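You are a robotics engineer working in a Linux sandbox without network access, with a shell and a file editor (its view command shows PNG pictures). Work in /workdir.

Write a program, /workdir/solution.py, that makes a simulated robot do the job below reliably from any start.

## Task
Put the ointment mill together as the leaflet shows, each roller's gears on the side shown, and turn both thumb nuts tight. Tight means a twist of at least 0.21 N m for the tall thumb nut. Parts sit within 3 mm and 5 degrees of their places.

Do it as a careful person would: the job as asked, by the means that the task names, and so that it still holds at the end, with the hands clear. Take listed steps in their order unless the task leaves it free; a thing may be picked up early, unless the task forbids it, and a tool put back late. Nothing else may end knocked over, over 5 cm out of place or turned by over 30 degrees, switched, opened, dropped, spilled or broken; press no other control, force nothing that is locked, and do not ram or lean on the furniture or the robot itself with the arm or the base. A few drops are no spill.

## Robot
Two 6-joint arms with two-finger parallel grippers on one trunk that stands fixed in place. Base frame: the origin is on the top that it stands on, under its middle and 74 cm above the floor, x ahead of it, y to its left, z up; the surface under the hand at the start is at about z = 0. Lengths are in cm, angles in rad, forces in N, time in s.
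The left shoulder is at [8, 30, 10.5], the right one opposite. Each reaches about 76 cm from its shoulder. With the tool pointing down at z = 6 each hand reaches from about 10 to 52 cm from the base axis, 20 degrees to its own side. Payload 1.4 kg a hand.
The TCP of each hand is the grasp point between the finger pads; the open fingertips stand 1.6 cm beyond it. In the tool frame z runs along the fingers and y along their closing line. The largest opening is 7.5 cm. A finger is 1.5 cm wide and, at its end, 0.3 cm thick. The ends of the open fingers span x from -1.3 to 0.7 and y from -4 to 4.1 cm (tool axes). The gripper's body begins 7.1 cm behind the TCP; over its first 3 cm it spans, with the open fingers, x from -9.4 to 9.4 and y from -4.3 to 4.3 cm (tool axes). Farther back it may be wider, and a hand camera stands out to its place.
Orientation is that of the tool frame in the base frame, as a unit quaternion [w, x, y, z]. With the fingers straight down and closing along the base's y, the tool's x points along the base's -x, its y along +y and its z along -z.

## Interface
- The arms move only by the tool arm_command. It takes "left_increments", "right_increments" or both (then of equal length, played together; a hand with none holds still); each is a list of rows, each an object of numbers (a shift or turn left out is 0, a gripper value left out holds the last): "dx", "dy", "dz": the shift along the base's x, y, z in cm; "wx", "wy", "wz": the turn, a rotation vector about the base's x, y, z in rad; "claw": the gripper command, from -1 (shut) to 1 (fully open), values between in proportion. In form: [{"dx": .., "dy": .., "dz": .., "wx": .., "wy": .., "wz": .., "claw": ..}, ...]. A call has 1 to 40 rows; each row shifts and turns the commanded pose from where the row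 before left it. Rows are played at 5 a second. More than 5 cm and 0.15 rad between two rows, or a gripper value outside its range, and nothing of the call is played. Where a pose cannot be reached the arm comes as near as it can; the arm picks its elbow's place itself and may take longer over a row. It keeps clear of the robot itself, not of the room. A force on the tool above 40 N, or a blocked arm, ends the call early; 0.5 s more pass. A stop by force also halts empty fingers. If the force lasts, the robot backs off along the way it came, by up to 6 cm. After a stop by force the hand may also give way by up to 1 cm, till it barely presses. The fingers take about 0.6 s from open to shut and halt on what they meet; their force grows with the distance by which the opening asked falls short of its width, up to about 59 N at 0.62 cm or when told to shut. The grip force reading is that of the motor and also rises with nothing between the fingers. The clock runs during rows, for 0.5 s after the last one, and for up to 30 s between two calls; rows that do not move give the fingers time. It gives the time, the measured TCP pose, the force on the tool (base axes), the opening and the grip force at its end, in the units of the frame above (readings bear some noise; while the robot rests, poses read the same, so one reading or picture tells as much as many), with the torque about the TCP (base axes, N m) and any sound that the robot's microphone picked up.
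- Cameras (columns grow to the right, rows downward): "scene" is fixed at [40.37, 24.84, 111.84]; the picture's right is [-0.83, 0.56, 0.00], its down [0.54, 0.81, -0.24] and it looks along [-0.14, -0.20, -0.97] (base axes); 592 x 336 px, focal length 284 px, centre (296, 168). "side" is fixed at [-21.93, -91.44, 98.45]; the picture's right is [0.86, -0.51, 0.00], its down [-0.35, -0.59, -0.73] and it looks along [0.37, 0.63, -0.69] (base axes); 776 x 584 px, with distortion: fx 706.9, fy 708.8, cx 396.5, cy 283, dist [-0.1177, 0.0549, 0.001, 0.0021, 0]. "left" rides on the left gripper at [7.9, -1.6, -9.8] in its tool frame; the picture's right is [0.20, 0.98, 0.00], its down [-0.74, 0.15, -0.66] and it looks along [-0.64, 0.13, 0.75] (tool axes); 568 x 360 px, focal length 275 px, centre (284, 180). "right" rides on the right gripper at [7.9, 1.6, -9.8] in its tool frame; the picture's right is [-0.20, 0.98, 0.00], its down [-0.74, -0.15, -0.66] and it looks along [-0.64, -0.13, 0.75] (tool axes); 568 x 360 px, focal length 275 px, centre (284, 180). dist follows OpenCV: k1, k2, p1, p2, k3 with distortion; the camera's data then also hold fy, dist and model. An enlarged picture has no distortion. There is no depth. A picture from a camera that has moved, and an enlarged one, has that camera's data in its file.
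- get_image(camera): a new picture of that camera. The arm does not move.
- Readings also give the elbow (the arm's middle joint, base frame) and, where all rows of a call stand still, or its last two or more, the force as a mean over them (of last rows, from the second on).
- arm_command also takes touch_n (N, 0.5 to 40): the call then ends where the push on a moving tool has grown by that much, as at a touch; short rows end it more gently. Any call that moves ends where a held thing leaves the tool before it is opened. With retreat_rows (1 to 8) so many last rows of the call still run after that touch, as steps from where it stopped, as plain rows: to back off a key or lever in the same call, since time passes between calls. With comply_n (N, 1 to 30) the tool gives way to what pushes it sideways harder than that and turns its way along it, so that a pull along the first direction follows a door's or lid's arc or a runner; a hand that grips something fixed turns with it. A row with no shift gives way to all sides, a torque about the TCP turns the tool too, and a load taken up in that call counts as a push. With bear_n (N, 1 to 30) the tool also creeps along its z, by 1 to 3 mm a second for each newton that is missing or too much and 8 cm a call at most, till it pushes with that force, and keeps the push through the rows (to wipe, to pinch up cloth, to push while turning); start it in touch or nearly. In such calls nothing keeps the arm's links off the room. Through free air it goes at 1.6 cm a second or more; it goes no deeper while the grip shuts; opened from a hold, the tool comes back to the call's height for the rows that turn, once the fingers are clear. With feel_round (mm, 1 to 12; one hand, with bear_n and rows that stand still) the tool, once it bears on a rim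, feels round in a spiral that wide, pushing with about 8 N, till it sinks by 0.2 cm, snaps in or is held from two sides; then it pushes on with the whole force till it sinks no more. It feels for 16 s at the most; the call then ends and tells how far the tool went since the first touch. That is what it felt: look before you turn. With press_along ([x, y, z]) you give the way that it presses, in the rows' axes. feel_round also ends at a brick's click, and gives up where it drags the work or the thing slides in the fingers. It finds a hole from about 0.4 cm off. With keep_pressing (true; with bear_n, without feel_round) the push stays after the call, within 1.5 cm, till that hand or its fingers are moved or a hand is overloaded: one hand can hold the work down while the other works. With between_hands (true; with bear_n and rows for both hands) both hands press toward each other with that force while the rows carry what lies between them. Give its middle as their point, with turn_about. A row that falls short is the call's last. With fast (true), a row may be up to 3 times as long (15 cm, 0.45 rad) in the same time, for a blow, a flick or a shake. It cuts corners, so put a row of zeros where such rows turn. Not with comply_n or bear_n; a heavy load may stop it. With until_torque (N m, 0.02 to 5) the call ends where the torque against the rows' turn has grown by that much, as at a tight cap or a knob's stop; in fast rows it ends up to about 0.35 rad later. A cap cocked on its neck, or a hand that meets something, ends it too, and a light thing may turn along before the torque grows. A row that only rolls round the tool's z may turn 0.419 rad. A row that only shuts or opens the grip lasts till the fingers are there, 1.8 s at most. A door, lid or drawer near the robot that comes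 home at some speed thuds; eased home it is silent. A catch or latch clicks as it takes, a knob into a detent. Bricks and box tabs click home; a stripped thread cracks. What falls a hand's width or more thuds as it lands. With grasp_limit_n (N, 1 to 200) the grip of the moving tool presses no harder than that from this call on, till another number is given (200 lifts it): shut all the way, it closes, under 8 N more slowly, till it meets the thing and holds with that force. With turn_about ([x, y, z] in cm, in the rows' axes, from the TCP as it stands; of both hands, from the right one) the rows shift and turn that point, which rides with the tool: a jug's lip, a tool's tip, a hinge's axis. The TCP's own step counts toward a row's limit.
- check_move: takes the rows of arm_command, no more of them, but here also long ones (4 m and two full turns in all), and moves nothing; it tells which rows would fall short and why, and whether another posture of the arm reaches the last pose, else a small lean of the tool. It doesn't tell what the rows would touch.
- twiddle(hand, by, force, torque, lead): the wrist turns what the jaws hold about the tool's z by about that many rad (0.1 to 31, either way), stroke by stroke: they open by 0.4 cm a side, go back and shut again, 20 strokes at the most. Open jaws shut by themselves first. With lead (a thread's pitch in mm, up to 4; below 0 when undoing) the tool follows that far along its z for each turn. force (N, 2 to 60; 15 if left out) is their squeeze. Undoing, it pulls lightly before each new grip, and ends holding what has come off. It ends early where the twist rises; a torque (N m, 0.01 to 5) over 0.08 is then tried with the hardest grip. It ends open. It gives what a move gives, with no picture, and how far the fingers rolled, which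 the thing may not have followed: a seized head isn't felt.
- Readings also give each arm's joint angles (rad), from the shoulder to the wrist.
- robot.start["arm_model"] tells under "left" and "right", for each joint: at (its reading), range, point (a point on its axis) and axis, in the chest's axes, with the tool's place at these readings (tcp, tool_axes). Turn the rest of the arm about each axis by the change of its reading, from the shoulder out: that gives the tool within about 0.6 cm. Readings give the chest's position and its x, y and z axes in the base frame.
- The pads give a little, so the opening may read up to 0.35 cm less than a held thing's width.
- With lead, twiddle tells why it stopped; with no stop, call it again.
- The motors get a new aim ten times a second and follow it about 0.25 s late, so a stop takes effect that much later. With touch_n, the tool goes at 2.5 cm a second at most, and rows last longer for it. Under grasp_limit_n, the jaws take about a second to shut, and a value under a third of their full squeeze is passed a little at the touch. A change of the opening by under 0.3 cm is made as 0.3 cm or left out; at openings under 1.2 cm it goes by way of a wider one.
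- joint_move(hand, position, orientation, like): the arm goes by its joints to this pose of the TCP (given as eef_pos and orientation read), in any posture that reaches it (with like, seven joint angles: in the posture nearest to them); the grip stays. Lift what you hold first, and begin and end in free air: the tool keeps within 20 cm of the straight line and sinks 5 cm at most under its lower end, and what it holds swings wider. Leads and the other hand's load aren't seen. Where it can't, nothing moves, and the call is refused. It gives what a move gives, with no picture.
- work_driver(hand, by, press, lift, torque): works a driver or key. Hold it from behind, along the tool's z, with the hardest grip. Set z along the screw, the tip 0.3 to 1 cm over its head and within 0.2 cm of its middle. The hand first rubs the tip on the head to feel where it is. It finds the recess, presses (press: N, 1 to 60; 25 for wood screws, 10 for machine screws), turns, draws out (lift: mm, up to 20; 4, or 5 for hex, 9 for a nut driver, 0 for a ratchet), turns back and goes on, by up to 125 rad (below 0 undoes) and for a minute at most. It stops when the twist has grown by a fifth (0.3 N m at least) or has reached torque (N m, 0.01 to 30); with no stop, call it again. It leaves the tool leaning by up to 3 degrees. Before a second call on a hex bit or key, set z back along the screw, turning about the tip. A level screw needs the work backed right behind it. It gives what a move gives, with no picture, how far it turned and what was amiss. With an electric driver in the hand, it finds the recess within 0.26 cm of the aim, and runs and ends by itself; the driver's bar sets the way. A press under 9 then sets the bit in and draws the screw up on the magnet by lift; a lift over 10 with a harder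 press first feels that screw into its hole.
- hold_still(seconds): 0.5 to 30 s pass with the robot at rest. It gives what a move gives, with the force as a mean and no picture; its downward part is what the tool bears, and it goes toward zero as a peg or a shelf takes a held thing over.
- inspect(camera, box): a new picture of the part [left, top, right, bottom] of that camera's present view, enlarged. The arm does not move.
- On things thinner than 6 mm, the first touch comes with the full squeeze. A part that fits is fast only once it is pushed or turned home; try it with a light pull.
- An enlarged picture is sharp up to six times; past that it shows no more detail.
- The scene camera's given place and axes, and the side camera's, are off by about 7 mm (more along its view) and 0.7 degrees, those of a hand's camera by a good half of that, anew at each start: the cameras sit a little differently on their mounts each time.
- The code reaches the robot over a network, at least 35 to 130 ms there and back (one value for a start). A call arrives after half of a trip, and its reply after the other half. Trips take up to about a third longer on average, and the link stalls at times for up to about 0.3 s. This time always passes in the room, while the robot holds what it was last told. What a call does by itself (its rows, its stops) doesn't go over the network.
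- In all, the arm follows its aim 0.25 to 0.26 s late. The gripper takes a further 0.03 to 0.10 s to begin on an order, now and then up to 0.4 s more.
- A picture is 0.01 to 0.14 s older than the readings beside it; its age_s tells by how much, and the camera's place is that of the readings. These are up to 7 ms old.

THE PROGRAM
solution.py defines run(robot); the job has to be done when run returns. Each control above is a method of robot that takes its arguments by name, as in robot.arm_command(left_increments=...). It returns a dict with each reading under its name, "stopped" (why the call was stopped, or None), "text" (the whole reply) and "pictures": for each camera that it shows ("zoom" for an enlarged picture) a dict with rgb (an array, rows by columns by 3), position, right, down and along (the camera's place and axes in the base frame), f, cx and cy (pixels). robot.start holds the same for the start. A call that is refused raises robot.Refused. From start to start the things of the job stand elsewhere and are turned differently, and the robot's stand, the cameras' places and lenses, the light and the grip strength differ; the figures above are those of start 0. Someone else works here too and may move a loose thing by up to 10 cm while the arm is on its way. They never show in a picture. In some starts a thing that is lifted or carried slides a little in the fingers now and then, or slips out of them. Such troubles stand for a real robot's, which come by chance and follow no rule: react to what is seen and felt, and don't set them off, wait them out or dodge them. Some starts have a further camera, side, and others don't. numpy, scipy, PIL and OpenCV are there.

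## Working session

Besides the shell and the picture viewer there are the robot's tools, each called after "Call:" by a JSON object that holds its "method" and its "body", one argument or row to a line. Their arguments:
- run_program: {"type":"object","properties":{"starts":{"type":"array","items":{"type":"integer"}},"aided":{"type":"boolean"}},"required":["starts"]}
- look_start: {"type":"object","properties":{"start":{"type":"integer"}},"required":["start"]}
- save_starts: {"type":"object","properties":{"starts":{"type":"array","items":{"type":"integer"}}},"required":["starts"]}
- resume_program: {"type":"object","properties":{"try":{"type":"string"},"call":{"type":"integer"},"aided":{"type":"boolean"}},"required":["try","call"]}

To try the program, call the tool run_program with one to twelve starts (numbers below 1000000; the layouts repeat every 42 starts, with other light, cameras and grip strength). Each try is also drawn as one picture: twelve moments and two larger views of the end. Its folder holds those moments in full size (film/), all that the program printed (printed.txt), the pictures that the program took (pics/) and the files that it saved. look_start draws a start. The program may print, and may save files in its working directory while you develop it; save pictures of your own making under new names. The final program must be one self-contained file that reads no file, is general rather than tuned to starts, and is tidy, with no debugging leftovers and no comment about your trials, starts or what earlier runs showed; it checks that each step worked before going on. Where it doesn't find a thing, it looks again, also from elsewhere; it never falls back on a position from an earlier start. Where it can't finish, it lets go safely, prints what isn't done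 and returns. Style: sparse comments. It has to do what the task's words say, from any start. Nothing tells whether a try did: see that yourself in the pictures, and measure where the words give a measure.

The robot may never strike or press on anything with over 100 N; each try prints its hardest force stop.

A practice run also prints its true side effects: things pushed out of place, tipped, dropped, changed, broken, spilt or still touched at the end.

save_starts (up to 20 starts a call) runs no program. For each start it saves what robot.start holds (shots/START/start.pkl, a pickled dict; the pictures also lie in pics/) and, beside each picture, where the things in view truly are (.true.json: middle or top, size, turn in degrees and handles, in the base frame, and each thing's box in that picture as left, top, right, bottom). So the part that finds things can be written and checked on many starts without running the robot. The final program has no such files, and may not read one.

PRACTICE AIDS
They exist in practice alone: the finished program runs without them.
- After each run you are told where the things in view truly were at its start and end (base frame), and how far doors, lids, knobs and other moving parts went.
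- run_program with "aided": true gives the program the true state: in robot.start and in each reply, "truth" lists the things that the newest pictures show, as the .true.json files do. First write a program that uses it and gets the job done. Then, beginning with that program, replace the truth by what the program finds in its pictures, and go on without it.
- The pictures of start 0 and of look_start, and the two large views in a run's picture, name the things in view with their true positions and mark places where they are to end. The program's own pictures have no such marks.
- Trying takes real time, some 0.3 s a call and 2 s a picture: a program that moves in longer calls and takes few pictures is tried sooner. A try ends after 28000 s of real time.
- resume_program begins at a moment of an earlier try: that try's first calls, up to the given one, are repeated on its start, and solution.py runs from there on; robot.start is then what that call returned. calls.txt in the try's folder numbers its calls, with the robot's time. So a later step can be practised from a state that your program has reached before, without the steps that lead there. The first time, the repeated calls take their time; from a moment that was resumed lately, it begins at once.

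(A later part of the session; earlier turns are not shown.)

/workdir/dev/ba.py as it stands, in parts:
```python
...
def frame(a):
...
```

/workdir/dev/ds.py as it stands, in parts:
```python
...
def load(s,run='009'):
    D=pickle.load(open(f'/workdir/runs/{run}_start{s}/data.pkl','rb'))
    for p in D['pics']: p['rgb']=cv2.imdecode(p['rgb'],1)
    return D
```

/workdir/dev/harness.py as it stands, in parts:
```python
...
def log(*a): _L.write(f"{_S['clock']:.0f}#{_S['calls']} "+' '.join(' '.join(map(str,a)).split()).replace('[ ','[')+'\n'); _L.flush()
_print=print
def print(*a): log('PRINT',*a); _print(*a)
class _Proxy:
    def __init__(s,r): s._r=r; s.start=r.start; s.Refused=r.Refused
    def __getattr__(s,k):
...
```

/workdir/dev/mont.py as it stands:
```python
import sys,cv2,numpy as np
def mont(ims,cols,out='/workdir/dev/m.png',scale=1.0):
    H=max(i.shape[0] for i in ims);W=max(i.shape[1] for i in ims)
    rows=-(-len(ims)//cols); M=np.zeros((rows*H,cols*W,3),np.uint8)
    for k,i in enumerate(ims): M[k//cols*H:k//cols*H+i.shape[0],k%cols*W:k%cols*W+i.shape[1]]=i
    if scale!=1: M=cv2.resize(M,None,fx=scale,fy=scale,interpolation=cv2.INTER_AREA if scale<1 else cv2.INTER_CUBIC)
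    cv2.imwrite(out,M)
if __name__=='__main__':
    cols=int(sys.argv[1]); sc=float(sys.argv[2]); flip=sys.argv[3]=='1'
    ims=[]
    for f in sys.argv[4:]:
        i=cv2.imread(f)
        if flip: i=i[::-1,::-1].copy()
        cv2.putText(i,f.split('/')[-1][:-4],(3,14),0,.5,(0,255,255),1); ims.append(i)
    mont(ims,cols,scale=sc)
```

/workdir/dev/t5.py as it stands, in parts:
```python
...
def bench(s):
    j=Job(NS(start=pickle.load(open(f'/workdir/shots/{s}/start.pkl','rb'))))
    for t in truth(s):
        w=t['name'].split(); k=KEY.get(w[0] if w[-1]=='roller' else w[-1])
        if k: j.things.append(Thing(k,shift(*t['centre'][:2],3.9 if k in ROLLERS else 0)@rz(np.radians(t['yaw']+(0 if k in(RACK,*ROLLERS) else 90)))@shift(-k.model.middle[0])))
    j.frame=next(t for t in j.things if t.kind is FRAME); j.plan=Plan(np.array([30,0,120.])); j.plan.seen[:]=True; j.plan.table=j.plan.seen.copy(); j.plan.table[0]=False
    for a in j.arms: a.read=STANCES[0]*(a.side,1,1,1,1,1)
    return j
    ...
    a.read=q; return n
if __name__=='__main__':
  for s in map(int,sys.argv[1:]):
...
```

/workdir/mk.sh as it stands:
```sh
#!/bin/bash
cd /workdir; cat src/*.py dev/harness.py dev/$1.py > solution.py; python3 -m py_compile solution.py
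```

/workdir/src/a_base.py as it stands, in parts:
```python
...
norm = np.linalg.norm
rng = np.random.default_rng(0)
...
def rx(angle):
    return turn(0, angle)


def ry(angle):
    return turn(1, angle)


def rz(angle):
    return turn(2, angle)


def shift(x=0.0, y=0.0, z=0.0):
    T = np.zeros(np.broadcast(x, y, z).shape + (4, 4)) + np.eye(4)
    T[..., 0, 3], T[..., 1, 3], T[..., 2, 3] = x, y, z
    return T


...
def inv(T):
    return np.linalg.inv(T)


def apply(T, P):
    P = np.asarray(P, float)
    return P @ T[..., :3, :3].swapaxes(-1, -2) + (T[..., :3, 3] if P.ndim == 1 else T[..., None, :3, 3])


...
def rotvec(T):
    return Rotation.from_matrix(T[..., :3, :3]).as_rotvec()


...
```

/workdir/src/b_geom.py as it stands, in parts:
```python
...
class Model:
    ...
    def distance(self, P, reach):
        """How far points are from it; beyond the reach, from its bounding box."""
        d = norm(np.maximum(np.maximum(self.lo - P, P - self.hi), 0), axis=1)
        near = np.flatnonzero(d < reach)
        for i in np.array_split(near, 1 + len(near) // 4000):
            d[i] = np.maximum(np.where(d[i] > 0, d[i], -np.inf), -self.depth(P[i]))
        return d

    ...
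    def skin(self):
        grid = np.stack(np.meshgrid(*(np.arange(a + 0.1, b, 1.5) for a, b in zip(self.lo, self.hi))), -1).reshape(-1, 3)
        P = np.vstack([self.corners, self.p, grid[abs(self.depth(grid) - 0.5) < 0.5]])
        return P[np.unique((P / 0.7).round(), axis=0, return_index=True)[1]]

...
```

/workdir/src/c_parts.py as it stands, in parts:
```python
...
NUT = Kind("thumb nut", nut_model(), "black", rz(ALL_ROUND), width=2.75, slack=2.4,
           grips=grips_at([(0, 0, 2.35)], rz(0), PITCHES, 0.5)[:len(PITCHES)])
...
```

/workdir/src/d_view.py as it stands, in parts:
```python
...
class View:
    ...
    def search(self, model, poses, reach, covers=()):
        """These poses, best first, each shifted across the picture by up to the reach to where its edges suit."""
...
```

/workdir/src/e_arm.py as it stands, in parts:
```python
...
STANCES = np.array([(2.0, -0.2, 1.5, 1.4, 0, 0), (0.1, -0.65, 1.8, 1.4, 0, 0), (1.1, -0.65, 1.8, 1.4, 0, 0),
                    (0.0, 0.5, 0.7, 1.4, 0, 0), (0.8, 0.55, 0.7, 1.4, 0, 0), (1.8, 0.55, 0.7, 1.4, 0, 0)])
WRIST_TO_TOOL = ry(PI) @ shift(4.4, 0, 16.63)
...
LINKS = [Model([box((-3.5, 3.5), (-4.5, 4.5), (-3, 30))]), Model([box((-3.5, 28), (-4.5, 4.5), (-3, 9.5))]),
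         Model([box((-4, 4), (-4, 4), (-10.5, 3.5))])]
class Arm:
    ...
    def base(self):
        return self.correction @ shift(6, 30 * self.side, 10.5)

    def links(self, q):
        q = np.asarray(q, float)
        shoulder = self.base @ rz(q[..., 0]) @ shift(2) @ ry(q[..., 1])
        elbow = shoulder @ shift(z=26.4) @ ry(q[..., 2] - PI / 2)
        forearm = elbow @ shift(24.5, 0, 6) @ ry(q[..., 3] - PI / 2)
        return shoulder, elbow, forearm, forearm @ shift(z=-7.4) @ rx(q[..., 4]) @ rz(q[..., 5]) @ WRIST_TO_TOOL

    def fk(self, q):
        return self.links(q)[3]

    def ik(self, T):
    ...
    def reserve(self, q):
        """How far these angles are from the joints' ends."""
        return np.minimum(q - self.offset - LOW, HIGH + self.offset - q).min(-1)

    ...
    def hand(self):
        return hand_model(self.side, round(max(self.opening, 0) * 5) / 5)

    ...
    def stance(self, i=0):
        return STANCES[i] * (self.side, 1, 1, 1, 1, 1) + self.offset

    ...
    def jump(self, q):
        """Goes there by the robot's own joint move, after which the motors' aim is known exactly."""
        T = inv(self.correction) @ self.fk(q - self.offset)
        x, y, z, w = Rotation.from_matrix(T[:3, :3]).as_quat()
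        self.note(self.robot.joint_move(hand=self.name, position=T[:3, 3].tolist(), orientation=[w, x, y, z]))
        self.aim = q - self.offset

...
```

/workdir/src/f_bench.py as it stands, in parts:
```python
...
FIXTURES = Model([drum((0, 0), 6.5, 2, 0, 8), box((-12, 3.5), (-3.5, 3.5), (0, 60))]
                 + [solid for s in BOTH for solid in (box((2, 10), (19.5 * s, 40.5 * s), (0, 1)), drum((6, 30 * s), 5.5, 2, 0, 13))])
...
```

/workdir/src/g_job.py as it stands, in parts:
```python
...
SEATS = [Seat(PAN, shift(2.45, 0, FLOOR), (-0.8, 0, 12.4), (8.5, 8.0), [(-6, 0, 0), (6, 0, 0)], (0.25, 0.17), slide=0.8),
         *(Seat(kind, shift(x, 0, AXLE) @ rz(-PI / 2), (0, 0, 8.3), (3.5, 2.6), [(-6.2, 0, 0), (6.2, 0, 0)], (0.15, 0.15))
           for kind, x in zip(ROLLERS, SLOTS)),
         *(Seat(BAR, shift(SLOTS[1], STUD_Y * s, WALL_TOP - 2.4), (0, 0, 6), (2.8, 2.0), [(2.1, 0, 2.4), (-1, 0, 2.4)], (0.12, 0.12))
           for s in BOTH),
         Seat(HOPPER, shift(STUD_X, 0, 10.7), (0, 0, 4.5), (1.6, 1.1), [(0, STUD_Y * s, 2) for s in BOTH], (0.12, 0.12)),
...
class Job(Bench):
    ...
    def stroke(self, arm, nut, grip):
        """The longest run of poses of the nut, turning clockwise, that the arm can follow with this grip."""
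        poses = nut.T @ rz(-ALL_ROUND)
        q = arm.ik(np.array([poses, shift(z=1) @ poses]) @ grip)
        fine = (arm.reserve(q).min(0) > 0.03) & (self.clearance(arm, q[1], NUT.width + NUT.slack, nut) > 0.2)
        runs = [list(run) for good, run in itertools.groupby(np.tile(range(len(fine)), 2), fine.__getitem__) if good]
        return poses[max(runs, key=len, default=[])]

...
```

View /workdir/dev/m.png

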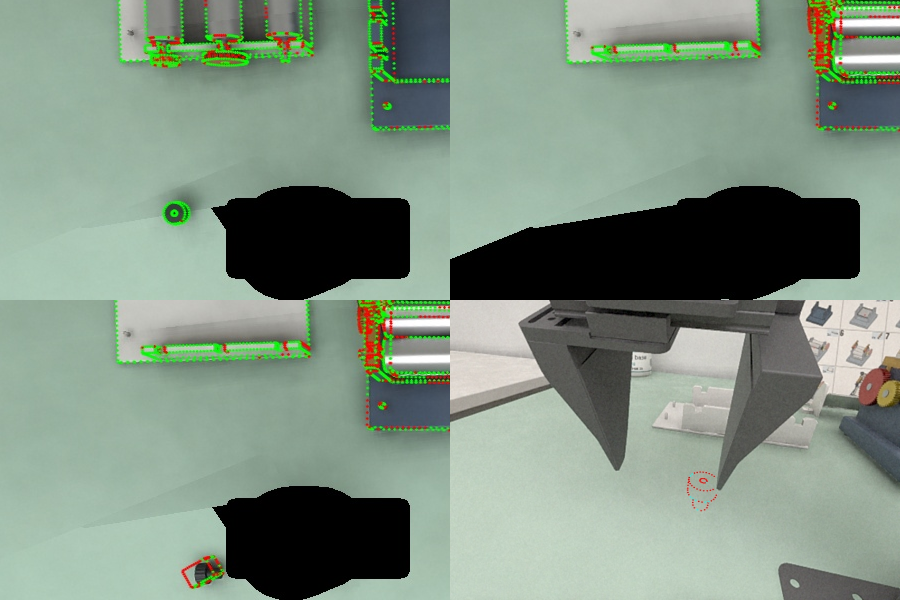

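```bash
cd /workdir && ls runs/021_start38/plan* | tr '\n' ' '; grep -nE "^(11[3-9][0-9]|12[0-9][0-9])#" runs/021_start38/log.txt | grep -v 'fit v' | cut -c1-120 | head -24; ls runs/021_start38/film; head -30 runs/021_start38/log.txt | grep follow | cut -c1-100
```

```text
runs/021_start38/plan001.pkl runs/021_start38/plan002.pkl runs/021_start38/plan003.pkl runs/021_start38/plan129.pkl runs/021_start38/plan130.pkl runs/021_start38/plan131.pkl runs/021_start38/plan160.pkl runs/021_start38/plan161.pkl runs/021_start38/plan162.pkl runs/021_start38/plan163.pkl runs/021_start38/plan164.pkl runs/021_start38/plan165.pkl runs/021_start38/plan166.pkl runs/021_start38/plan167.pkl runs/021_start38/plan168.pkl runs/021_start38/plan169.pkl runs/021_start38/plan170.pkl runs/021_start38/plan171.pkl runs/021_start38/plan172.pkl runs/021_start38/plan173.pkl runs/021_start38/plan174.pkl runs/021_start38/plan175.pkl runs/021_start38/plan176.pkl runs/021_start38/plan177.pkl 665:1130#565 trim {} [0.22 0.01 0.06] -> [0.17 0.01 0.05] 1
666:1133#566 claw (0, 10) 2.62 [-0.04 0.05 -0.01]
667:1137#567 STOPPED stopped in row 14 (left hand): the held thing left the tool; the commanded pose is now the measured
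668:1137#567 KEY stopped in row 14 (left hand) the held thing left the tool; the commanded pose is now the measured one
669:1137#567 TROUBLE the left arm stopped: stopped in row 14 (left hand): the held thing left the tool; the commanded po
670:1138#568 claw (2,) 2.01 [0.05 0.07 -0.01]
671:1140#569 follow l 4 [35.3 20.8 19.8] err [0.12 0.32 -0.25] [5 4 4 -3 12 0] w 2.01
672:1148#570 follow l 31 [-3.8 52.8 24.8] err [0.11 0.19 -0.22] [-17 20 -11 12 20 21] w 2.01
673:1148#577 identify v129 1s missing ['thumb nut'] frame[-0.3 -0.4]-1 leaflet@[65.9 9.7]3 rack[-0.7 -0.1]1 drip pan[6.9
674:1155#578 follow l 16 [-3.7 73.3 23.1] err [-0.1 0.06 0.11] [1 -2 0 -4 2 -3] w 2.01
675:1160#580 follow r 17 [-4.5 -72.1 22.1] err [0.05 0.11 0.28] [0 3 -18 15 0 -7] w 6.42
676:1161#583 identify v130 1s missing ['thumb nut'] frame[-0.3 -0.4]-1 leaflet@[65.9 9.7]3 rack[-0.7 -0.1]1 drip pan[6.9
677:1169#584 follow l 26 [49.8 29.4 24.9] err [0.18 -0.16 -0.19] [1 10 -8 1 -11 6] w 2.01
678:1176#586 follow r 26 [48.8 -30.4 24.8] err [-0.1 0.36 0.85] [4 -27 13 -16 7 -15] w 6.42
679:1177#590 identify v131 1s missing [] frame[-0.3 -0.4]-1 leaflet@[65.9 9.7]3 rack[-0.7 -0.1]1 drip pan[6.9 20.6]42 re
680:1186#591 follow r 31 [-4.1 -51. 24. ] err [0.21 0.59 -0.09] [3 -12 11 14 -6 10] w 6.42
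681:1192#593 follow l 17 [34.6 22.5 20.3] err [-0.15 0.15 0.01] [1 -2 0 6 6 4] w 2.01
682:1193#594 claw (5.15,) 5.13 [-0.01 -0.02 0. ]
684:1196#597 follow l 4 [34.9 21.4 17.5] err [0.09 0.02 0.09] [-1 0 -4 -1 4 4] w 5.13
685:1202#598 follow l 22 [34.6 20.3 16.9] err [0.02 -0.09 0.45] [5 -11 -8 -2 -13 -13] w 5.13
688:1206#602 trim {} [0.02 -0.45 0.43] -> [-0. -0.15 -0.02] 2
689:1209#603 claw (0, 10) 2.7 [0.03 0.02 -0. ]
690:1214#604 follow l 20 [34.8 21.5 16.4] err [0.04 0.07 -0.02] [0 -4 5 -9 5 18] w 2.7
691:1215#605 STROKE 0 20 10 z 13.22 lag [-0. -4. 4. -8. 5. 15.] M [0.05 0.09 0.11] 0.02 F [-0.7 1.3 0.6] 8.0 TRUE [4.6 6
00_0s.png
01_55s.png
02_138s.png
03_206s.png
04_320s.png
05_444s.png
06_708s.png
07_981s.png
08_1216s.png
09_1429s.png
10_1763s.png
11_1971s.png
7#3 follow l 19 [-4.5 52.8 25.3] err [-0.06 -0.01 0.23] [1 0 -9 3 2 1] w 7.49
15#5 follow r 29 [-4.6 -53. 24.8] err [-0.13 -0.26 -0.26] [1 11 2 -6 1 12] w 7.49
28#13 follow l 17 [-4.1 73.3 23.1] err [-0.01 -0.14 -0.05] [-1 -3 5 2 4 -3] w 7.49
33#15 follow r 17 [-4.2 -73.2 23.2] err [-0.06 0.21 0.07] [-2 -3 1 6 -3 -1] w 7.49
47#19 follow l 26 [50. 29.8 25.2] err [0.06 -0.24 -0.05] [-2 -5 12 -10 -9 4] w 7.49
55#21 follow r 26 [49.7 -29.6 26.2] err [-0.25 0.35 0.93] [3 -33 20 -18 10 -14] w 7.49
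70#26 follow r 31 [-4.4 -52.3 25. ] err [0.04 0.44 -0.08] [-3 -3 3 14 -1 12] w 7.49
76#28 follow l 22 [30.8 21. 24.8] err [0.09 0.11 -0.06] [0 0 0 -4 8 -3] w 7.49
81#31 follow l 9 [32.4 15.7 23.4] err [0.18 -0.02 0.14] [5 2 -3 -6 -8 -5] w 7.49
93#35 follow l 25 [25.2 10.5 19.8] err [-0.15 0.1 -0.1 ] [1 1 -4 9 -14 8] w 7.49
104#39 follow l 23 [18.8 14.9 21.9] err [0.07 0.07 0.13] [3 -5 -1 -3 3 -4] w 7.49
116#43 follow l 23 [27.7 12.2 20.2] err [-0.22 0.06 -0.04] [-2 -1 -2 10 -9 0] w 7.49
128#47 follow l 25 [31.5 18. 21.7] err [0.14 0.19 0.04] [2 -2 -3 -3 11 1] w 7.49
138#50 follow l 30 [-4.2 52.2 25.1] err [0.23 -0.21 0.02] [-3 -8 5 5 -1 5] w 7.49
148#53 follow r 40 [28.1 6.3 27. ] err [0.27 0.1 0.34] [-1 3 -17 -2 -5 1] w 7.49
153#56 follow r 11 [22.8 13. 25. ] err [0. 0.04 -0.09] [-1 3 -1 0 5 3] w 7.49
166#60 follow r 25 [23.8 3.2 22.9] err [-0.02 -0.03 -0.05] [-2 -5 6 -5 7 0] w 7.49
```

```bash
cd /workdir && python3 - <<'EOF'
import cv2,numpy as np,sys
sys.path.insert(0,'dev')
from mont import mont
d='runs/021_start38/'
ims=[cv2.imread(d+f'v{n}.jpg')[400:600,100:400] for n in ('131','162')]
mont(ims,2)
EOF
grep "identify v131" runs/021_start38/log.txt | sed 's/.*hopper//' ; grep -nE "^(168[0-9]|169[0-9])#" runs/021_start38/log.txt | grep -v 'fit v' | cut -c1-120; grep -E "^ *81[2-6]" runs/021_start38/calls.txt | cut -c1-300
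```

```text
[-11.3 39.5]36 thumb nut[-16.7 -10.6]-3 chute[-0.1 -0.1]1 thumb nut[-0.9 -0.6]38 other thing@[68.1 73.7]65 other thing@[72.7 -45.4]90
889:1681#808 claw (0, 26) 2.7 [0.09 -0.1 -0.01]
890:1684#809 follow l 4 [35. 20.7 16.5] err [0.55 0.19 0.01] [-2 12 -7 -2 36 59] w 2.58
891:1685#810 STROKE 25 4 26 z 13.29 lag [-4. 12. -7. -2. 39. 58.] M [-0.09 0.03 0.38] 0.29 F [2.4 -0.4 -0.9] 25.1 TRUE [
892:1686#811 claw (5.15,) 5.21 [-0.17 -0.25 -0.07]
893:1689#812 follow l 7 [33.8 19.5 21.3] err [0.07 -0.34 0.01] [-9 9 -9 5 2 20] w 5.21
894:1690#813 CHECKPOINT 8 cpu 140
895:1690#813 grips left [0 1 2 3 4 5 6 7]
896:1690#813 grips right []
897:1690#813 grips left [0 1 2 3 4 7]
898:1690#813 grips right [0 1 2]
899:1690#813 MOVE thumb nut left grip [-0.3 0. 3.3] [0.34 0. -0.94] from [9.2 48. -0. ] to [34.7 8.3 13.7] True
900:1698#814 follow l 33 [7.9 48. 8.3] err [-0.05 0.02 0.06] [-2 -19 10 -11 5 9] w 5.21
901:1699#815 claw (np.float64(6.35),) 6.38 [-0.05 0. 0. ]
812 1688.6 s arm_command
813 1689.7 s hold_still
814 1697.9 s arm_command
815 1699.0 s arm_command
816 1700.1 s hold_still
```

View /workdir/dev/m.png

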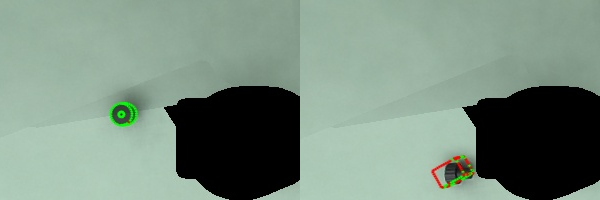

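```bash
cd /workdir && cat > dev/t12.py <<'EOF'
exec(open('/workdir/dev/t5.py').read().split("if __name__")[0])
d=pickle.load(open('/workdir/runs/021_start38/v158.pkl','rb'))
print([u for u in d['truth'] if 'nut' in u['name'] or 'frame' in u['name']])
for s in (11,6,0,8,1,13,33):
    j=bench(s)
    for seat in SEATS[:9]:
        th=next(t for t in j.things if t.kind is seat.kind and not t.fitted); th.T=j.frame.T@seat.T; th.fitted=True
    for nut in [t for t in j.things if t.kind is NUT]:
        print(s,nut.T[:2,3].round(),*[[len(j.stroke(a,nut,g)) for g in NUT.grips] for a in j.arms])
EOF
python3 dev/t12.py; grep STROKE runs/021_start38/log.txt | cut -c1-150 | sed -n '8,20p;36,44p'
```

```text
[{'name': 'tall thumb nut', 'centre': [35.0, 21.3, 14.6], 'size': [2.8, 2.7, 2.9], 'yaw': 35.0, 'tilt': 0, 'foot_top_z': [13.2, 16.1]}, {'name': 'tall thumb nut', 'centre': [10.1, 48.6, 1.5], 'size': [2.8, 2.7, 2.9], 'yaw': -143.0, 'tilt': 0, 'foot_top_z': [0.0, 2.9]}, {'name': 'ointment mill frame', 'centre': [30.4, 15.0, 7.2], 'size': [17.0, 20.2, 14.3], 'yaw': -90.0, 'tilt': 0, 'foot_top_z': [0.0, 14.3]}]
11 [35. -9.] [17, 16, 13, 0, 0, 0, 0, 0] [16, 19, 19, 17, 6, 0, 1, 3]
11 [ 35. -21.] [8, 0, 0, 0, 0, 0, 0, 0] [19, 20, 20, 19, 16, 0, 2, 4]
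6 [35.  1.] [19, 19, 17, 14, 0, 0, 0, 1] [15, 18, 17, 12, 0, 0, 0, 2]
6 [ 35. -11.] [13, 14, 8, 0, 0, 0, 0, 0] [20, 20, 20, 18, 10, 0, 2, 3]
0 [35. 11.] [20, 20, 20, 18, 10, 0, 2, 3] [13, 14, 8, 0, 0, 0, 0, 0]
0 [35. -1.] [15, 18, 17, 12, 0, 0, 0, 2] [19, 19, 17, 14, 0, 0, 0, 1]
8 [35. 16.] [20, 20, 20, 19, 14, 0, 2, 3] [11, 9, 0, 0, 0, 0, 0, 0]
8 [35.  4.] [16, 19, 18, 16, 0, 0, 0, 2] [18, 18, 16, 8, 0, 0, 0, 1]
1 [35. 21.] [19, 20, 20, 19, 16, 0, 2, 4] [8, 0, 0, 0, 0, 0, 0, 0]
1 [35.  9.] [16, 19, 19, 17, 6, 0, 1, 3] [17, 16, 13, 0, 0, 0, 0, 0]
13 [30. 16.] [19, 19, 19, 19, 17, 0, 2, 3] [11, 12, 0, 0, 0, 0, 0, 0]
13 [30.  4.] [15, 20, 19, 18, 8, 0, 1, 3] [19, 19, 17, 13, 0, 0, 0, 2]
33 [30. 21.] [18, 19, 19, 19, 17, 0, 1, 4] [9, 4, 0, 0, 0, 0, 0, 0]
33 [30.  9.] [16, 20, 20, 19, 14, 0, 2, 3] [18, 17, 15, 5, 0, 0, 0, 1]
975#498 STROKE 7 19 10 z 13.61 lag [1. 4. 1. -7. -13. 13.] M [0.06 0.1 0.1 ] 0.0 F [0.8 -1.1 -0.1] 11.9 TRUE [4.6 6.3 14.9] yaw 5 tilt 0 m
993#506 STROKE 8 19 10 z 13.52 lag [2. -0. 6. -8. -10. 8.] M [0.02 0.08 0.03] 0.05 F [-1.1 1.1 0.3] 6.3 TRUE [4.6 6.3 14.9] yaw -136 tilt
1011#514 STROKE 9 19 10 z 13.46 lag [6. 6. -1. 2. -10. 7.] M [0.04 0.08 0.1 ] 0.09 F [-0.7 -0.7 0.2] 12.0 TRUE [4.6 6.3 14.9] yaw 84 tilt 0
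1030#522 STROKE 10 19 10 z 13.38 lag [5. 3. 2. 4. -5. 5.] M [0.06 0.08 0.09] 0.11 F [-3.1 -0.8 -0.2] 10.7 TRUE [4.6 6.3 14.8] yaw -55 tilt 0
1049#530 STROKE 11 19 10 z 13.33 lag [2. 1. 3. 0. -1. 10.] M [0.13 0.13 0.07] 0.09 F [-2.1 -1. 0.8] 11.7 TRUE [4.6 6.3 14.8] yaw 163 tilt 0
1066#537 STROKE 12 19 10 z 13.23 lag [7. 4. -3. 7. -1. 5.] M [0.08 0.11 0.11] 0.08 F [-0.9 -0.4 0. ] 8.7 TRUE [4.6 6.3 14.7] yaw 20 tilt 0
1083#544 STROKE 13 19 10 z 13.2 lag [8. -1. 4. 5. 1. 6.] M [0.14 0.11 0.1 ] 0.07 F [-3.5 -0.3 0.1] 12.0 TRUE [4.6 6.3 14.7] yaw -123 tilt
1102#552 STROKE 14 19 10 z 13.23 lag [8. 8. -3. 5. -14. 5.] M [0.12 0.19 0.12] 0.08 F [-0.2 -1.2 1.3] 12.0 TRUE [4.6 6.3 14.7] yaw 94 tilt 0
1120#560 STROKE 15 19 10 z 13.25 lag [6. 3. 1. -5. -18. 4.] M [-0.01 0.01 0.11] 0.07 F [-0.2 -0.6 -0.3] 7.0 TRUE [4.6 6.3 14.6] yaw 50 tilt 0
1215#605 STROKE 0 20 10 z 13.22 lag [-0. -4. 4. -8. 5. 15.] M [0.05 0.09 0.11] 0.02 F [-0.7 1.3 0.6] 8.0 TRUE [4.6 6.3 14.6] yaw 49 tilt 0
1234#613 STROKE 1 20 10 z 13.26 lag [3. -5. 3. -6. 8. 13.] M [-0.08 0.02 0.1 ] 0.07 F [-1.2 -0.2 -0.7] 8.1 TRUE [4.6 6.3 14.6] yaw 48 tilt 0
1252#621 STROKE 2 20 10 z 13.26 lag [-2. -3. 3. -9. -11. 14.] M [0.07 -0.05 0.1 ] 0.07 F [0.2 -0.6 0.1] 7.8 TRUE [4.6 6.3 14.6] yaw 47 tilt 0
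1271#629 STROKE 3 20 10 z 13.28 lag [4. -8. 5. -11. 17. 16.] M [-0.07 0.09 0.13] 0.09 F [-1.6 -0.6 -0.3] 9.1 TRUE [4.6 6.3 14.6] yaw 44 tilt 0
1573#759 STROKE 19 20 10 z 13.26 lag [-3. -2. 6. -17. -11. 35.] M [-0.08 0.19 0.16] 0.16 F [-2.1 -1.6 -0.6] 11.5 TRUE [4.6 6.3 14.6] yaw 36 tilt 0
1592#767 STROKE 20 20 10 z 13.29 lag [-2. -6. 8. -19. -5. 34.] M [-0.02 0.1 0.22] 0.16 F [0.9 -0.1 0.4] 12.5 TRUE [4.6 6.3 14.6] yaw 36 tilt 0
1611#775 STROKE 21 20 10 z 13.3 lag [-6. -6. 6. -20. 3. 37.] M [0. 0.14 0.11] 0.14 F [-0.8 0.9 -0.8] 10.5 TRUE [4.6 6.3 14.6] yaw 36 tilt 0
1626#783 STROKE 22 4 14 z 13.27 lag [-2. 10. -4. -6. 30. 39.] M [0. -0.04 0.26] 0.21 F [2.8 -0.8 0.1] 11.1 TRUE [4.6 6.3 14.6] yaw 36 tilt 0
1646#792 STROKE 23 4 18 z 13.27 lag [-3. 8. -1. -9. 36. 45.] M [0.13 0.08 0.26] 0.28 F [1.1 0.8 0.3] 16.8 TRUE [4.6 6.3 14.6] yaw 35 tilt 0
1665#801 STROKE 24 4 22 z 13.29 lag [-3. 8. -3. -6. 34. 52.] M [-0.17 0.04 0.28] 0.27 F [1.8 1.6 -0.4] 19.6 TRUE [4.6 6.3 14.6] yaw 35 tilt 0
1685#810 STROKE 25 4 26 z 13.29 lag [-4. 12. -7. -2. 39. 58.] M [-0.09 0.03 0.38] 0.29 F [2.4 -0.4 -0.9] 25.1 TRUE [4.6 6.3 14.6] yaw 35 tilt 0
```

```bash
cd /workdir && cat > dev/x3.py <<'EOF'
def main(robot,b):
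    b=Job(robot); out=[]; R=np.random.default_rng(int(abs(robot.start['left_eef_pos'][0])*100))
    for arm in b.arms: arm.jump(np.r_[arm.q[0],STANCES[0][1:]])
    for arm in b.arms: arm.jump(arm.stance())
    for arm in b.arms:
        arm.jump(np.r_[0,STANCES[0][1:]]); k=0
        while k<170:
            a=R.uniform(-1.7,1.6)*arm.side; z=R.uniform(2,16); q4=R.normal(0,.3); q5=R.uniform(-2,2); pitch=R.uniform(-.7,.6)
            far=k%4==0
            def Q(r,a):
                W=shift(6,30*arm.side,0)@rz(a)@shift(r,0,z)@ry(pitch)@rx(q4)@shift(z=16.6)@rz(q5)
                return arm.ik(W@WRIST_TO_TOOL)
            if far:
                r=R.uniform(18,50); fine=np.array([Q(r,a) for a in np.linspace(-.7,-1.6,34)*arm.side])
            else: fine=np.array([Q(r,a) for r in np.linspace(24,6,34)])
            ok=arm.reserve(fine)>0; n=len(ok) if ok.all() else np.argmin(ok)
            if n<15: continue
            q=np.vstack([np.linspace(arm.aim,fine[0],7)[:-1],fine[:n]]); T=arm.fk(q)
            rows=[dict(zip(("dx","dy","dz","wx","wy","wz"),r)) for r in np.c_[np.diff(T[:,:3,3],axis=0),rotvec(T[1:]@inv(T[:-1]))].tolist()]
            try: r=robot._r.check_move(**{arm.name+'_increments':rows})
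            except robot.Refused as e: log('REF',e); k+=1; continue
            out.append((arm.side,q,r['text'])); k+=1
        arm.jump(arm.stance())
    _pk.dump(out,open('cm.pkl','wb'))
EOF
./mk.sh x3
```

```text
(no output)
```

Call:
{"method": "run_program", "body": {
  "starts": [0,1]
}}

```text
start 0: the program ran to its end; ended at 67 s after 348 calls; force stops 0; side effects: none; picture: runs/022_start0/film.png
truly, at the start (base frame, cm): drip pan middle [16.4, -15.5, 0.9], turned -34.0 degrees; outlet chute middle [37.1, -18.9, 3.3], turned -88.0 degrees; feed hopper middle [23.8, -33.2, 1.9], turned -1.0 degrees; bearing bar middle [20.6, -42.8, 1.8], turned -80.0 degrees; bearing bar middle [47.3, -28.2, 1.8], turned -123.0 degrees; red geared roller middle [33.9, 33.5, 3.9], turned -19.0 degrees; yellow geared roller middle [35.5, 40.9, 3.9], turned -19.0 degrees; green geared roller middle [30.6, 26.7, 3.9], turned -19.0 degrees; tall thumb nut middle [50.8, 27.9, 1.5], turned -26.0 degrees; tall thumb nut middle [61.8, 36.4, 1.5], turned -127.0 degrees; roller draining rack middle [33.9, 36.1, 2.3], turned -19.0 degrees; ointment mill frame middle [30.4, 5.0, 7.2], turned -90.0 degrees; leaflet middle [65.1, 9.1, 13.3], turned -89.0 degrees; batch label box middle [69.9, -53.0, 2.5], turned -102.0 degrees
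truly, at the end (base frame, cm): drip pan middle [16.4, -15.5, 0.9], turned -34.0 degrees; outlet chute middle [37.1, -18.9, 3.3], turned -88.0 degrees; feed hopper middle [23.8, -33.2, 1.9], turned -1.0 degrees; bearing bar middle [20.6, -42.8, 1.8], turned -80.0 degrees; bearing bar middle [47.3, -28.2, 1.8], turned -123.0 degrees; red geared roller middle [33.9, 33.5, 3.9], turned -19.0 degrees; yellow geared roller middle [35.5, 40.9, 3.9], turned -19.0 degrees; green geared roller middle [30.6, 26.7, 3.9], turned -19.0 degrees; tall thumb nut middle [50.8, 27.9, 1.5], turned -26.0 degrees; tall thumb nut middle [61.8, 36.4, 1.5], turned -127.0 degrees

start 1: the program ran to its end; ended at 52 s after 348 calls; force stops 0; side effects: none; picture: runs/022_start1/film.png
truly, at the start (base frame, cm): drip pan middle [39.5, -6.0, 0.9], turned 98.0 degrees; outlet chute middle [53.5, -18.2, 3.3], turned 82.0 degrees; feed hopper middle [16.8, -11.9, 1.9], turned 114.0 degrees; bearing bar middle [19.5, 2.8, 1.8], turned 86.0 degrees; bearing bar middle [41.0, -22.9, 1.8], turned -64.0 degrees; red geared roller middle [36.1, 37.0, 3.9], turned 3.0 degrees; yellow geared roller middle [34.8, 44.4, 3.9], turned 3.0 degrees; green geared roller middle [35.6, 29.5, 3.9], turned 3.0 degrees; tall thumb nut middle [38.7, 59.4, 1.5], turned 179.0 degrees; tall thumb nut middle [15.3, 23.0, 1.5], turned 13.0 degrees; roller draining rack middle [35.1, 39.4, 2.3], turned 3.0 degrees; ointment mill frame middle [30.4, 15.0, 7.2], turned -90.0 degrees; leaflet middle [66.3, 13.0, 13.3], turned -90.0 degrees; batch label box middle [69.9, -43.0, 2.5], turned -102.0 degrees
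truly, at the end (base frame, cm): drip pan middle [39.5, -6.0, 0.9], turned 98.0 degrees; outlet chute middle [53.5, -18.2, 3.3], turned 82.0 degrees; feed hopper middle [16.8, -11.9, 1.9], turned 114.0 degrees; bearing bar middle [19.5, 2.8, 1.8], turned 86.0 degrees; bearing bar middle [41.0, -22.9, 1.8], turned -64.0 degrees; red geared roller middle [36.1, 37.0, 3.9], turned 3.0 degrees; yellow geared roller middle [34.8, 44.4, 3.9], turned 3.0 degrees; green geared roller middle [35.6, 29.5, 3.9], turned 3.0 degrees; tall thumb nut middle [38.7, 59.4, 1.5], turned 179.0 degrees; tall thumb nut middle [15.3, 23.0, 1.5], turned 13.0 degrees
```

```bash
cd /workdir && cat > dev/t13.py <<'EOF'
exec(open('/workdir/dev/t5.py').read().split("if __name__")[0])
import re
D=sum([pickle.load(open(f,'rb')) for f in glob.glob('/workdir/runs/022*/cm.pkl')],[])
print(len(D)); C=collections.Counter(re.sub(r'[\d.]+','N',t)[:150] for _,_,t in D)
for k,v in C.most_common(5): print(v,k)
print(next(t for _,_,t in D if 'body' in t)[:900])
EOF
python3 dev/t13.py; grep -c REF runs/022*/log.txt
```

```text
680
183 every row is in reach
22 left hand would fall short: row N, N, N, N, N, N, N (row N: the arm would meet the robot's body; short by N cm and N rad; no clear posture reaches the
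18 left hand would fall short: row N, N, N, N, N, N, N, N, N, N, N (row N: the arm would meet the robot's body; short by N cm and N rad; no clear posture
18 right hand would fall short: row N, N, N, N, N, N, N, N (row N: the arm would meet the robot's body; short by N cm and N rad; no clear posture reaches
16 right hand would fall short: row N, N, N, N, N, N, N, N, N (row N: the arm would meet the robot's body; short by N cm and N rad; no clear posture reac
left hand would fall short: row 38, 39 (row 38: the arm would meet the robot's body; short by 0.6 cm and 0.017 rad; no clear posture reaches the last pose from here; it does with the tool turned by [0.314, 0.227, -0.349] rad about the base axes)
runs/022_start0/log.txt:0
runs/022_start1/log.txt:0
```

```bash
cd /workdir && cat > dev/t13.py <<'EOF'
exec(open('/workdir/dev/t5.py').read().split("if __name__")[0])
import re
D=sum([pickle.load(open(f,'rb')) for f in glob.glob('/workdir/runs/022*/cm.pkl')],[])
j=bench(0); B=[]; F=[]
for side,q,t in D:
    a=j.arms[side<0]; m=re.search(r'\(row (\d+): ([^;]*)',t)
    if m and 'body' in m[2] and int(m[1])>7: k=int(m[1]); B.append((a,q[k])); F.append((a,q[k-1]))
    elif not m: F.append((a,q[-1]))
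print(len(B),len(F),collections.Counter(re.search(r'\(row (\d+): ([^;]*)',t)[2] for _,_,t in D if '(row' in t))
def feats(a,q):
    L=a.links(q); H=apply(L[3],a.hand[0].skin); up=LINKS[0].distance(apply(inv(L[0]),H),0).min()
    R=norm(H[:,:2]-a.base[:2,3],axis=1); W=L[3]@inv(WRIST_TO_TOOL); ax=apply(W,(0,0,-16.6)); mid=apply(W,(0,0,-7))
    return up,FIXTURES.distance(H,30).min(),R[H[:,2]<16].min(initial=30),norm(ax[:2]-a.base[:2,3]),ax[2],norm(mid[:2]-a.base[:2,3]),norm(L[3][:2,3]-a.base[:2,3]),norm(L[3][:2,3])
if __name__=='__main__':
  X=np.array([feats(*b) for b in B]); Q=np.array([b[1]*(b[0].side,1,1,1,b[0].side,b[0].side) for b in B])
  near=X[:,6]<X[:,7]
  for nm,s in(('own',near),('trunk',~near)):
    print(nm,s.sum()); 
    if s.any(): print(np.percentile(X[s],(0,5,50,95,100),axis=0))
  import matplotlib; matplotlib.use('Agg'); import matplotlib.pyplot as P
  f,ax=P.subplots(2,3,figsize=(13,7)); ax=ax.ravel(); X,Q=X[near],Q[near]
  for a,(u,v,c,n) in zip(ax,[(X[:,0],X[:,1],Q[:,5],'up,fix,q5'),(Q[:,5],X[:,3],X[:,4],'q5,axisR,z'),(Q[:,2],Q[:,3],Q[:,1],'q2,q3,q1'),(Q[:,5],X[:,5],X[:,4],'q5,midR,z'),(X[:,3],X[:,5],Q[:,5],'axisR,midR,q5'),(Q[:,5],X[:,2],X[:,4],'q5,minR,z')]):
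    P.colorbar(a.scatter(u,v,c=c,s=8,cmap='jet'),ax=a); a.set_title(n)
  P.tight_layout(); P.savefig('/workdir/dev/m.png',dpi=85)
EOF
python3 dev/t13.py
```

```text
459 642 Counter({"the arm would meet the robot's body": 493, 'the arm would meet the other arm': 4})
own 380
[[ 0.   -1.14  1.9   8.73  2.    6.08  5.27 15.36]
 [ 0.   -0.24  4.   10.36  2.56  9.23  8.52 19.46]
 [ 0.    0.6   5.93 14.18  6.84 13.36 12.65 33.79]
 [ 2.71  3.09  9.7  20.73 13.65 18.73 17.69 45.7 ]
 [ 6.    5.28 11.55 22.91 15.98 20.56 20.24 50.2 ]]
trunk 79
[[ 0.51 -3.49  7.8  18.55  2.   13.47 16.78  3.32]
 [ 4.58 -3.46 10.6  21.37  2.68 19.91 19.15  4.38]
 [14.17 -2.32 20.8  33.75  6.08 30.7  31.11  9.6 ]
 [22.45  1.45 30.   43.22 14.1  40.81 42.42 17.1 ]
 [24.26  2.29 30.   46.37 15.96 45.69 47.89 21.55]]Traceback (most recent call last):
  File "/workdir/dev/t13.py", line 20, in <module>
    import matplotlib; matplotlib.use('Agg'); import matplotlib.pyplot as P
    ^^^^^^^^^^^^^^^^^
ModuleNotFoundError: No module named 'matplotlib'
```

View /workdir/dev/m.png

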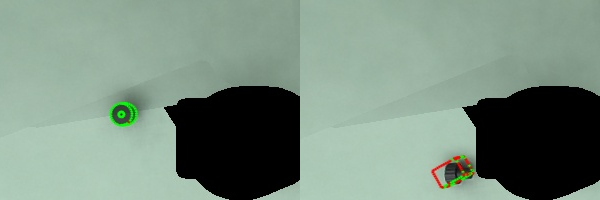

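```bash
cd /workdir && cat > dev/t14.py <<'EOF'
exec(open('/workdir/dev/t13.py').read().split("if __name__=='__main__':\n  X")[0])
j.things=[]
rows=[]
for a,q in B:
    L=a.links(q); S=a.hand[0].skin; H=apply(L[3],S); up=LINKS[0].distance(apply(inv(L[0]),H),0); fx=FIXTURES.distance(H,30)
    rows.append(np.r_[min(up.min(),fx.min()),up.min(),S[up.argmin()],apply(inv(L[0]),H[up.argmin()]),fx.min(),S[fx.argmin()],H[fx.argmin()]*(1,a.side,1),q[1:4]])
rows=np.array(rows); print(np.percentile(rows[:,0],(50,70,80,90,95,99)))
np.set_printoptions(precision=1)
for r in rows[np.argsort(-rows[:,0])][:48:2]: print(f'up {r[1]:.1f}',r[2:5],r[5:8],f'fx {r[8]:.1f}',r[9:12],r[12:15],r[15:])
EOF
python3 dev/t14.py; for s in 1 6; do grep -B4 "meet the robot" runs/021_start$s/log.txt | grep -E "MOVE|follow|KEY" | cut -c1-130; done
```

```text
459 642 Counter({"the arm would meet the robot's body": 493, 'the arm would meet the other arm': 4})
[0.   0.06 0.29 0.77 1.52 2.92]
up 4.3 [ 0.6 -4.8 -1.9] [ 7.7  0.1 -3.2] fx 3.8 [-9.4  4.6 -5.6] [ 8.1  6.3 10.9] [-0.2  2.3  1.3]
up 4.1 [ 0.6 -4.8 -1.9] [ 7.6  4.3 -3.3] fx 3.1 [-0.5 -3.8  1.5] [ 8.6 40.8  4.1] [-0.1  2.3  1.2]
up 3.4 [-2.3  4.3 -9.6] [ 6.2 -4.9 -5.1] fx 3.0 [-9.4  6.3 -5.6] [ 8.4 19.4  4. ] [-0.7  2.8  0.7]
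up 3.1 [ 0.6 -5.2 -2.7] [ 6.6 -0.1 -3.4] fx 2.6 [-0.5 -3.8  1.5] [11.  21.7  3.6] [-0.1  2.4  1.2]
up 3.2 [ 8.1 -2.9 -9.3] [5.8 6.7 0.8] fx 2.4 [ 0.6 -3.8  1.5] [ 7.1 41.2  3.4] [-0.3  2.4  1.1]
up 3.8 [-7.7 -4.3 -9.6] [ 6.4 -4.4 -5.5] fx 2.1 [-2.  -4.7 -1.9] [11.6 17.8  3.1] [-0.8  2.7  0.7]
up 1.9 [-9.4 -5.3 -7.1] [ 3.7 -4.3 -4.9] fx 2.1 [-1.1 -4.2  0.9] [12.1 18.4  3. ] [-0.8  2.7  1. ]
up 2.9 [-4.   5.1 -2.4] [ 6.4  3.3 -3.1] fx 1.8 [  9.7  -2.9 -10.7] [4.1 7.2 9.2] [-0.2  2.4  1.3]
up 1.7 [-1.9  6.3 -5.6] [ 3.5 -5.5 -4.4] fx 2.5 [-6.9  6.3 -5.6] [11.2 36.   6.8] [-0.5  2.6  1. ]
up 1.7 [ 0.6  6.3 -5.6] [ 5.2 -4.6 -2.7] fx 1.6 [-0.5  4.1  1.5] [ 5.7 42.1  2.5] [-0.2  2.5  1. ]
up 3.4 [ 0.6 -5.7 -4.1] [ 6.9 -1.4 -3.4] fx 1.6 [-0.5 -3.8  1.5] [ 8.3 40.5  2.6] [-0.2  2.4  1.1]
up 2.3 [ 0.7  4.3 -9.6] [ 5.5 -4.9 -4.1] fx 1.5 [-1.7  4.3  0.1] [11.1 18.6  2.5] [-0.8  2.7  0.9]
up 21.5 [ -4.4   3.1 -17. ] [25.  -0.4 29.2] fx 1.4 [ 0.6 -4.2  1. ] [  6.6 -18.1   2.2] [0.6 1.4 1.1]
up 1.4 [ 0.6  5.9 -4.7] [ 4.8 -4.7 -2.9] fx 2.3 [-3.   6.3 -5.6] [ 7.8 22.4 11. ] [-0.5  2.5  1.2]
up 1.3 [-1.7 -4.3 -9.6] [ 4.4  4.3 -3.9] fx 2.4 [ -4.4  -3.1 -14. ] [ 9.9 36.8 15.1] [-0.9  2.8  0.9]
up 3.5 [ 0.6 -6.  -4.9] [ 7.   0.2 -3. ] fx 1.2 [ 0.6 -3.8  1.5] [ 9.  20.   2.2] [-0.2  2.4  1.1]
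up 1.1 [ 0.7  4.3 -9.4] [ 4.6 -0.8 -3.4] fx 1.7 [  7.4  -0.5 -11.7] [-0.  26.1 14.2] [-0.9  2.7  0.9]
up 1.1 [ 9.7  0.5 -9.3] [4.6 2.9 8. ] fx 1.2 [-9.4  6.3 -5.6] [ 3.2  4.7 11.3] [-0.1  2.2  1.3]
up 1.7 [ -2.2   2.2 -13.5] [ 5.1  0.8 -3.5] fx 1.1 [ 9.7  2.9 -9.3] [11.1 36.   2. ] [-0.9  2.9  0.7]
up 0.9 [ 0.7  4.3 -8.5] [ 4.2 -3.1 -3.6] fx 1.2 [-0.7  4.3 -9.6] [ 9.3 24.2 14.1] [-1.2  2.7  1. ]
up 0.9 [-0.3 -5.3 -7.1] [ 3.7  4.2 -3.9] fx 1.5 [-4.1 -6.3 -5.6] [12.8 31.7  9. ] [-0.8  2.6  1. ]
up 3.9 [ 0.6 -6.3 -5.6] [ 7.4  2.8 -3.1] fx 0.9 [ 0.6 -4.1  1.5] [ 5.5 41.4  1.5] [-0.2  2.4  1.1]
up 1.0 [ 0.6 -4.4 -0.5] [ 4.4  1.5 -3.3] fx 0.9 [ 0.6 -4.1  1.5] [10.  25.1  5.7] [-0.1  2.3  1.3]
up 2.3 [ 0.6 -5.3 -7.1] [ 5.2  4.4 -4.5] fx 0.8 [-1.1 -4.2  0.9] [10.8 18.9  1.2] [-0.5  2.6  0.9]
748#386 follow l 3 [13.8 22.4 6.4] err [0.01 -0.07 0.11] [1 -7 -3 2 -1 0] w 5.74
751#389 KEY left hand out of reach, approached as far as the arm can row 3 (row 3: the arm would meet the robot's body; short by 0
766#401 MOVE thumb nut left grip [0.3 -0. 3.3] [-0.34 0. -0.94] from [14.5 23.4 -0. ] to [34. 22.1 13.7] True
782#403 follow l 47 [14. 22.3 8.1] err [-0.05 0.01 -0.08] [-1 -4 4 -4 -3 -3] w 5.74
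786#407 KEY left hand out of reach, approached as far as the arm can row 4 (row 4: the arm would meet the robot's body; short by 0
216#78 MOVE drip pan right grip [-6. 0.8 2.1] [0. 0.5 -0.87] from [22.1 -20.7 -0. ] to [32. -4.4 3. ] True
225#79 KEY right hand out of reach, approached as far as the arm can row 22 (row 22: the arm would meet the robot's body; short by
276#104 MOVE drip pan right grip [-6. -1.6 2.1] [0. 0.34 -0.94] from [22.4 -21.5 -0. ] to [32. -4.4 3. ] True
292#105 follow l 31 [-3.8 50. 24.1] err [0.34 -0.49 -0.06] [2 -12 10 12 -10 -8] w 7.5
302#107 KEY right hand out of reach, approached as far as the arm can row 40 (row 40: the arm would meet the robot's body; short b
365#135 MOVE drip pan right grip [-6. 0.8 2.1] [0. 0.5 -0.87] from [22.4 -21.9 -0. ] to [32. -4.4 3. ] True
380#136 follow l 31 [-4. 50.8 24.4] err [0.13 0.27 0.24] [-7 -1 -8 -4 -5 -5] w 7.5
389#138 KEY right hand out of reach, approached as far as the arm can row 37 (row 37: the arm would meet the robot's body; short b
```

```bash
cd /workdir && cat > dev/t14.py <<'EOF'
exec(open('/workdir/dev/t13.py').read().split("if __name__=='__main__':\n  X")[0])
M=[];FR=[]
for side,q,t in D:
    a=j.arms[side<0]; m=re.search(r'\(row (\d+): ([^;]*)',t); mir=np.array([side,1,1,1,side,side])
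    if m and 'body' in m[2] and int(m[1])>7: k=int(m[1]); M.append((q[k]+q[k-1])/2*mir); FR+=list(q[max(k-9,0):k-1:3]*mir)
    elif not m: FR+=list(q[-1:-9:-3]*mir)
a=j.arms[0]; L=a.links(np.array(M+FR)); n=len(M); U=inv(L[0])@L[3]
def parts(x,N):
    S=x[:4*N].reshape(N,4); b=x[4*N:]
    H=apply(L[3],S[:,:3]); Hu=apply(U,S[:,:3]); r=S[:,3]
    def seg(P,c,z0,z1): return np.hypot(norm(P[...,:2]-c,axis=-1),P[...,2]-np.clip(P[...,2],z0,z1))
    return np.array([seg(H,(6,30),b[7],b[0])-b[1]-r,seg(H,(6,-30),b[7],b[0])-b[1]-r,seg(Hu,(0,0),b[2],26)-b[3]-r,seg(H,(b[4],0),-5,b[5])-b[6]-r])
def res(x,N):
    d=parts(x,N).min((0,2)); return np.r_[d[:n],np.minimum(d[n:],0)*.5,(x[4*N+1]-6)]
for N in (3,5,7):
    best=None
    for k in range(8):
        x0=np.r_[np.c_[rng.uniform(-8,8,N),rng.normal(0,1,N),rng.uniform(-14,0,N),np.full(N,4)].ravel(),8,6,0,5,0,20,7,3]
        s=least_squares(res,x0,args=(N,),loss='soft_l1',f_scale=.4,max_nfev=60)
        if best is None or s.cost<best.cost: best=s
    e=res(best.x,N)[:n]; print(N,best.cost.round(1),np.percentile(e,(1,5,50,95,99))); print(best.x[:4*N].reshape(N,4),best.x[4*N:])
EOF
python3 dev/t14.py
```

```text
459 642 Counter({"the arm would meet the robot's body": 493, 'the arm would meet the other arm': 4})
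3 75.3 [-1.87 -1.03  0.08  1.57  2.54]
[[  -3.4     0.01   -7.3  6021.35]
 [   7.34   -1.76  -12.06 6016.49]
 [  -3.06    0.05   -1.02 6019.92]] [-6022.33     6.       1.23 -6009.69    -2.98    12.02 -6009.65     3.  ]
5 74.3 [-1.54 -1.    0.06  1.55  2.87]
[[-1173.08    99.02   631.89  -159.44]
 [  624.82   597.12   982.13   652.12]
 [    0.89    -4.87    -4.44 61648.31]
 [    7.72    -1.86   -11.71 61648.93]
 [   -3.61     0.16    -6.16 61653.61]] [-61651.43      6.       -0.11 -61642.57     -2.86     12.6  -61642.35   -655.38]
7 74.8 [-1.42 -0.89  0.02  1.88  3.55]
[[ -1.87   1.2  -26.27   7.78]
 [ -5.4   -2.59  -6.8    2.77]
 [  2.16 -15.71  -3.69  -4.47]
 [  5.44  -5.19   3.44  -4.17]
 [ -2.68   2.15  -6.3    3.41]
 [  7.56  -1.81 -11.75   0.35]
 [  1.09  -5.91  -4.83  -1.15]] [ 9.65  5.99  0.6   6.18 -1.96 11.79  5.99  0.65]
```

```bash
cd /workdir && cat > dev/t15.py <<'EOF'
exec(open('/workdir/dev/t14.py').read().split("def parts")[0])
S=a.hand[0].skin[::2]; H=np.float32(apply(L[3],S)); Hu=np.float32(apply(U,S))
grp=np.where(S[:,0]>6,2,np.where(S[:,0]>1,4,np.where(S[:,2]<-9.7,3,np.where(S[:,2]<-5,1,0))))
keep=np.r_[np.arange(n),n+rng.choice(len(FR),500,replace=False)]; H,Hu=H[keep],Hu[keep]
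def bx(P,lo,hi):
    d=np.maximum(np.float32(lo)-P,P-np.float32(hi)); return norm(np.maximum(d,0),axis=-1)+np.minimum(d.max(-1),0)
def cyl(R,z,r,top):
    u,v=R-r,z-top; return np.hypot(np.maximum(u,0),np.maximum(v,0))+np.minimum(np.maximum(u,v),0)
Ha=H.copy(); Ha[...,1]=abs(H[...,1]); Rb=norm(Ha[...,:2]-(6,30),axis=-1); R0=norm(H[...,:2],axis=-1)
def parts(x):
    m=x[:5][grp]
    return np.array([(d-m).min(1) for d in(bx(Ha,(6-x[5],30-x[6],-5),(6+x[5],30+x[6],x[7])),cyl(Rb,H[...,2],x[8],x[9]),bx(Hu,(-x[10],-x[11],x[12]),(x[10],x[11],x[13])),bx(Hu,(-x[14],-x[15],0),(x[14],x[15],30)),cyl(R0,H[...,2],x[16],x[17]),bx(H,(-12,-x[19],0),(x[18],x[19],60)))])
x0=np.array([1,1,1,1,1,4,10.5,2,4.5,7,3.5,4.5,-3,4,2.5,2.5,6.5,9,2,3.5])
def res(x):
    d=parts(x).min(0); return np.r_[d[:n],np.minimum(d[n:],0)*.5,(x-x0)*.2]
s=least_squares(res,x0,loss='soft_l1',f_scale=.3,max_nfev=25,diff_step=.02); P=parts(s.x)[:,:n]
print(s.cost,s.x,np.bincount(P.argmin(0)),np.percentile(P.min(0),(1,5,25,75,95,99)))
EOF
timeout 500 python3 dev/t15.py
```

```text
459 642 Counter({"the arm would meet the robot's body": 493, 'the arm would meet the other arm': 4})
20.696004066958896 [-1.87 -1.68 -1.53 -1.71 -0.91  5.7  12.66  7.69  4.5   7.    5.7   4.55 -5.16  4.94  4.69  3.26  6.5   8.74  4.75  1.74] [ 78   0 271  38  31  41] [-0.94 -0.66 -0.2   0.23  0.59  1.03]
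```

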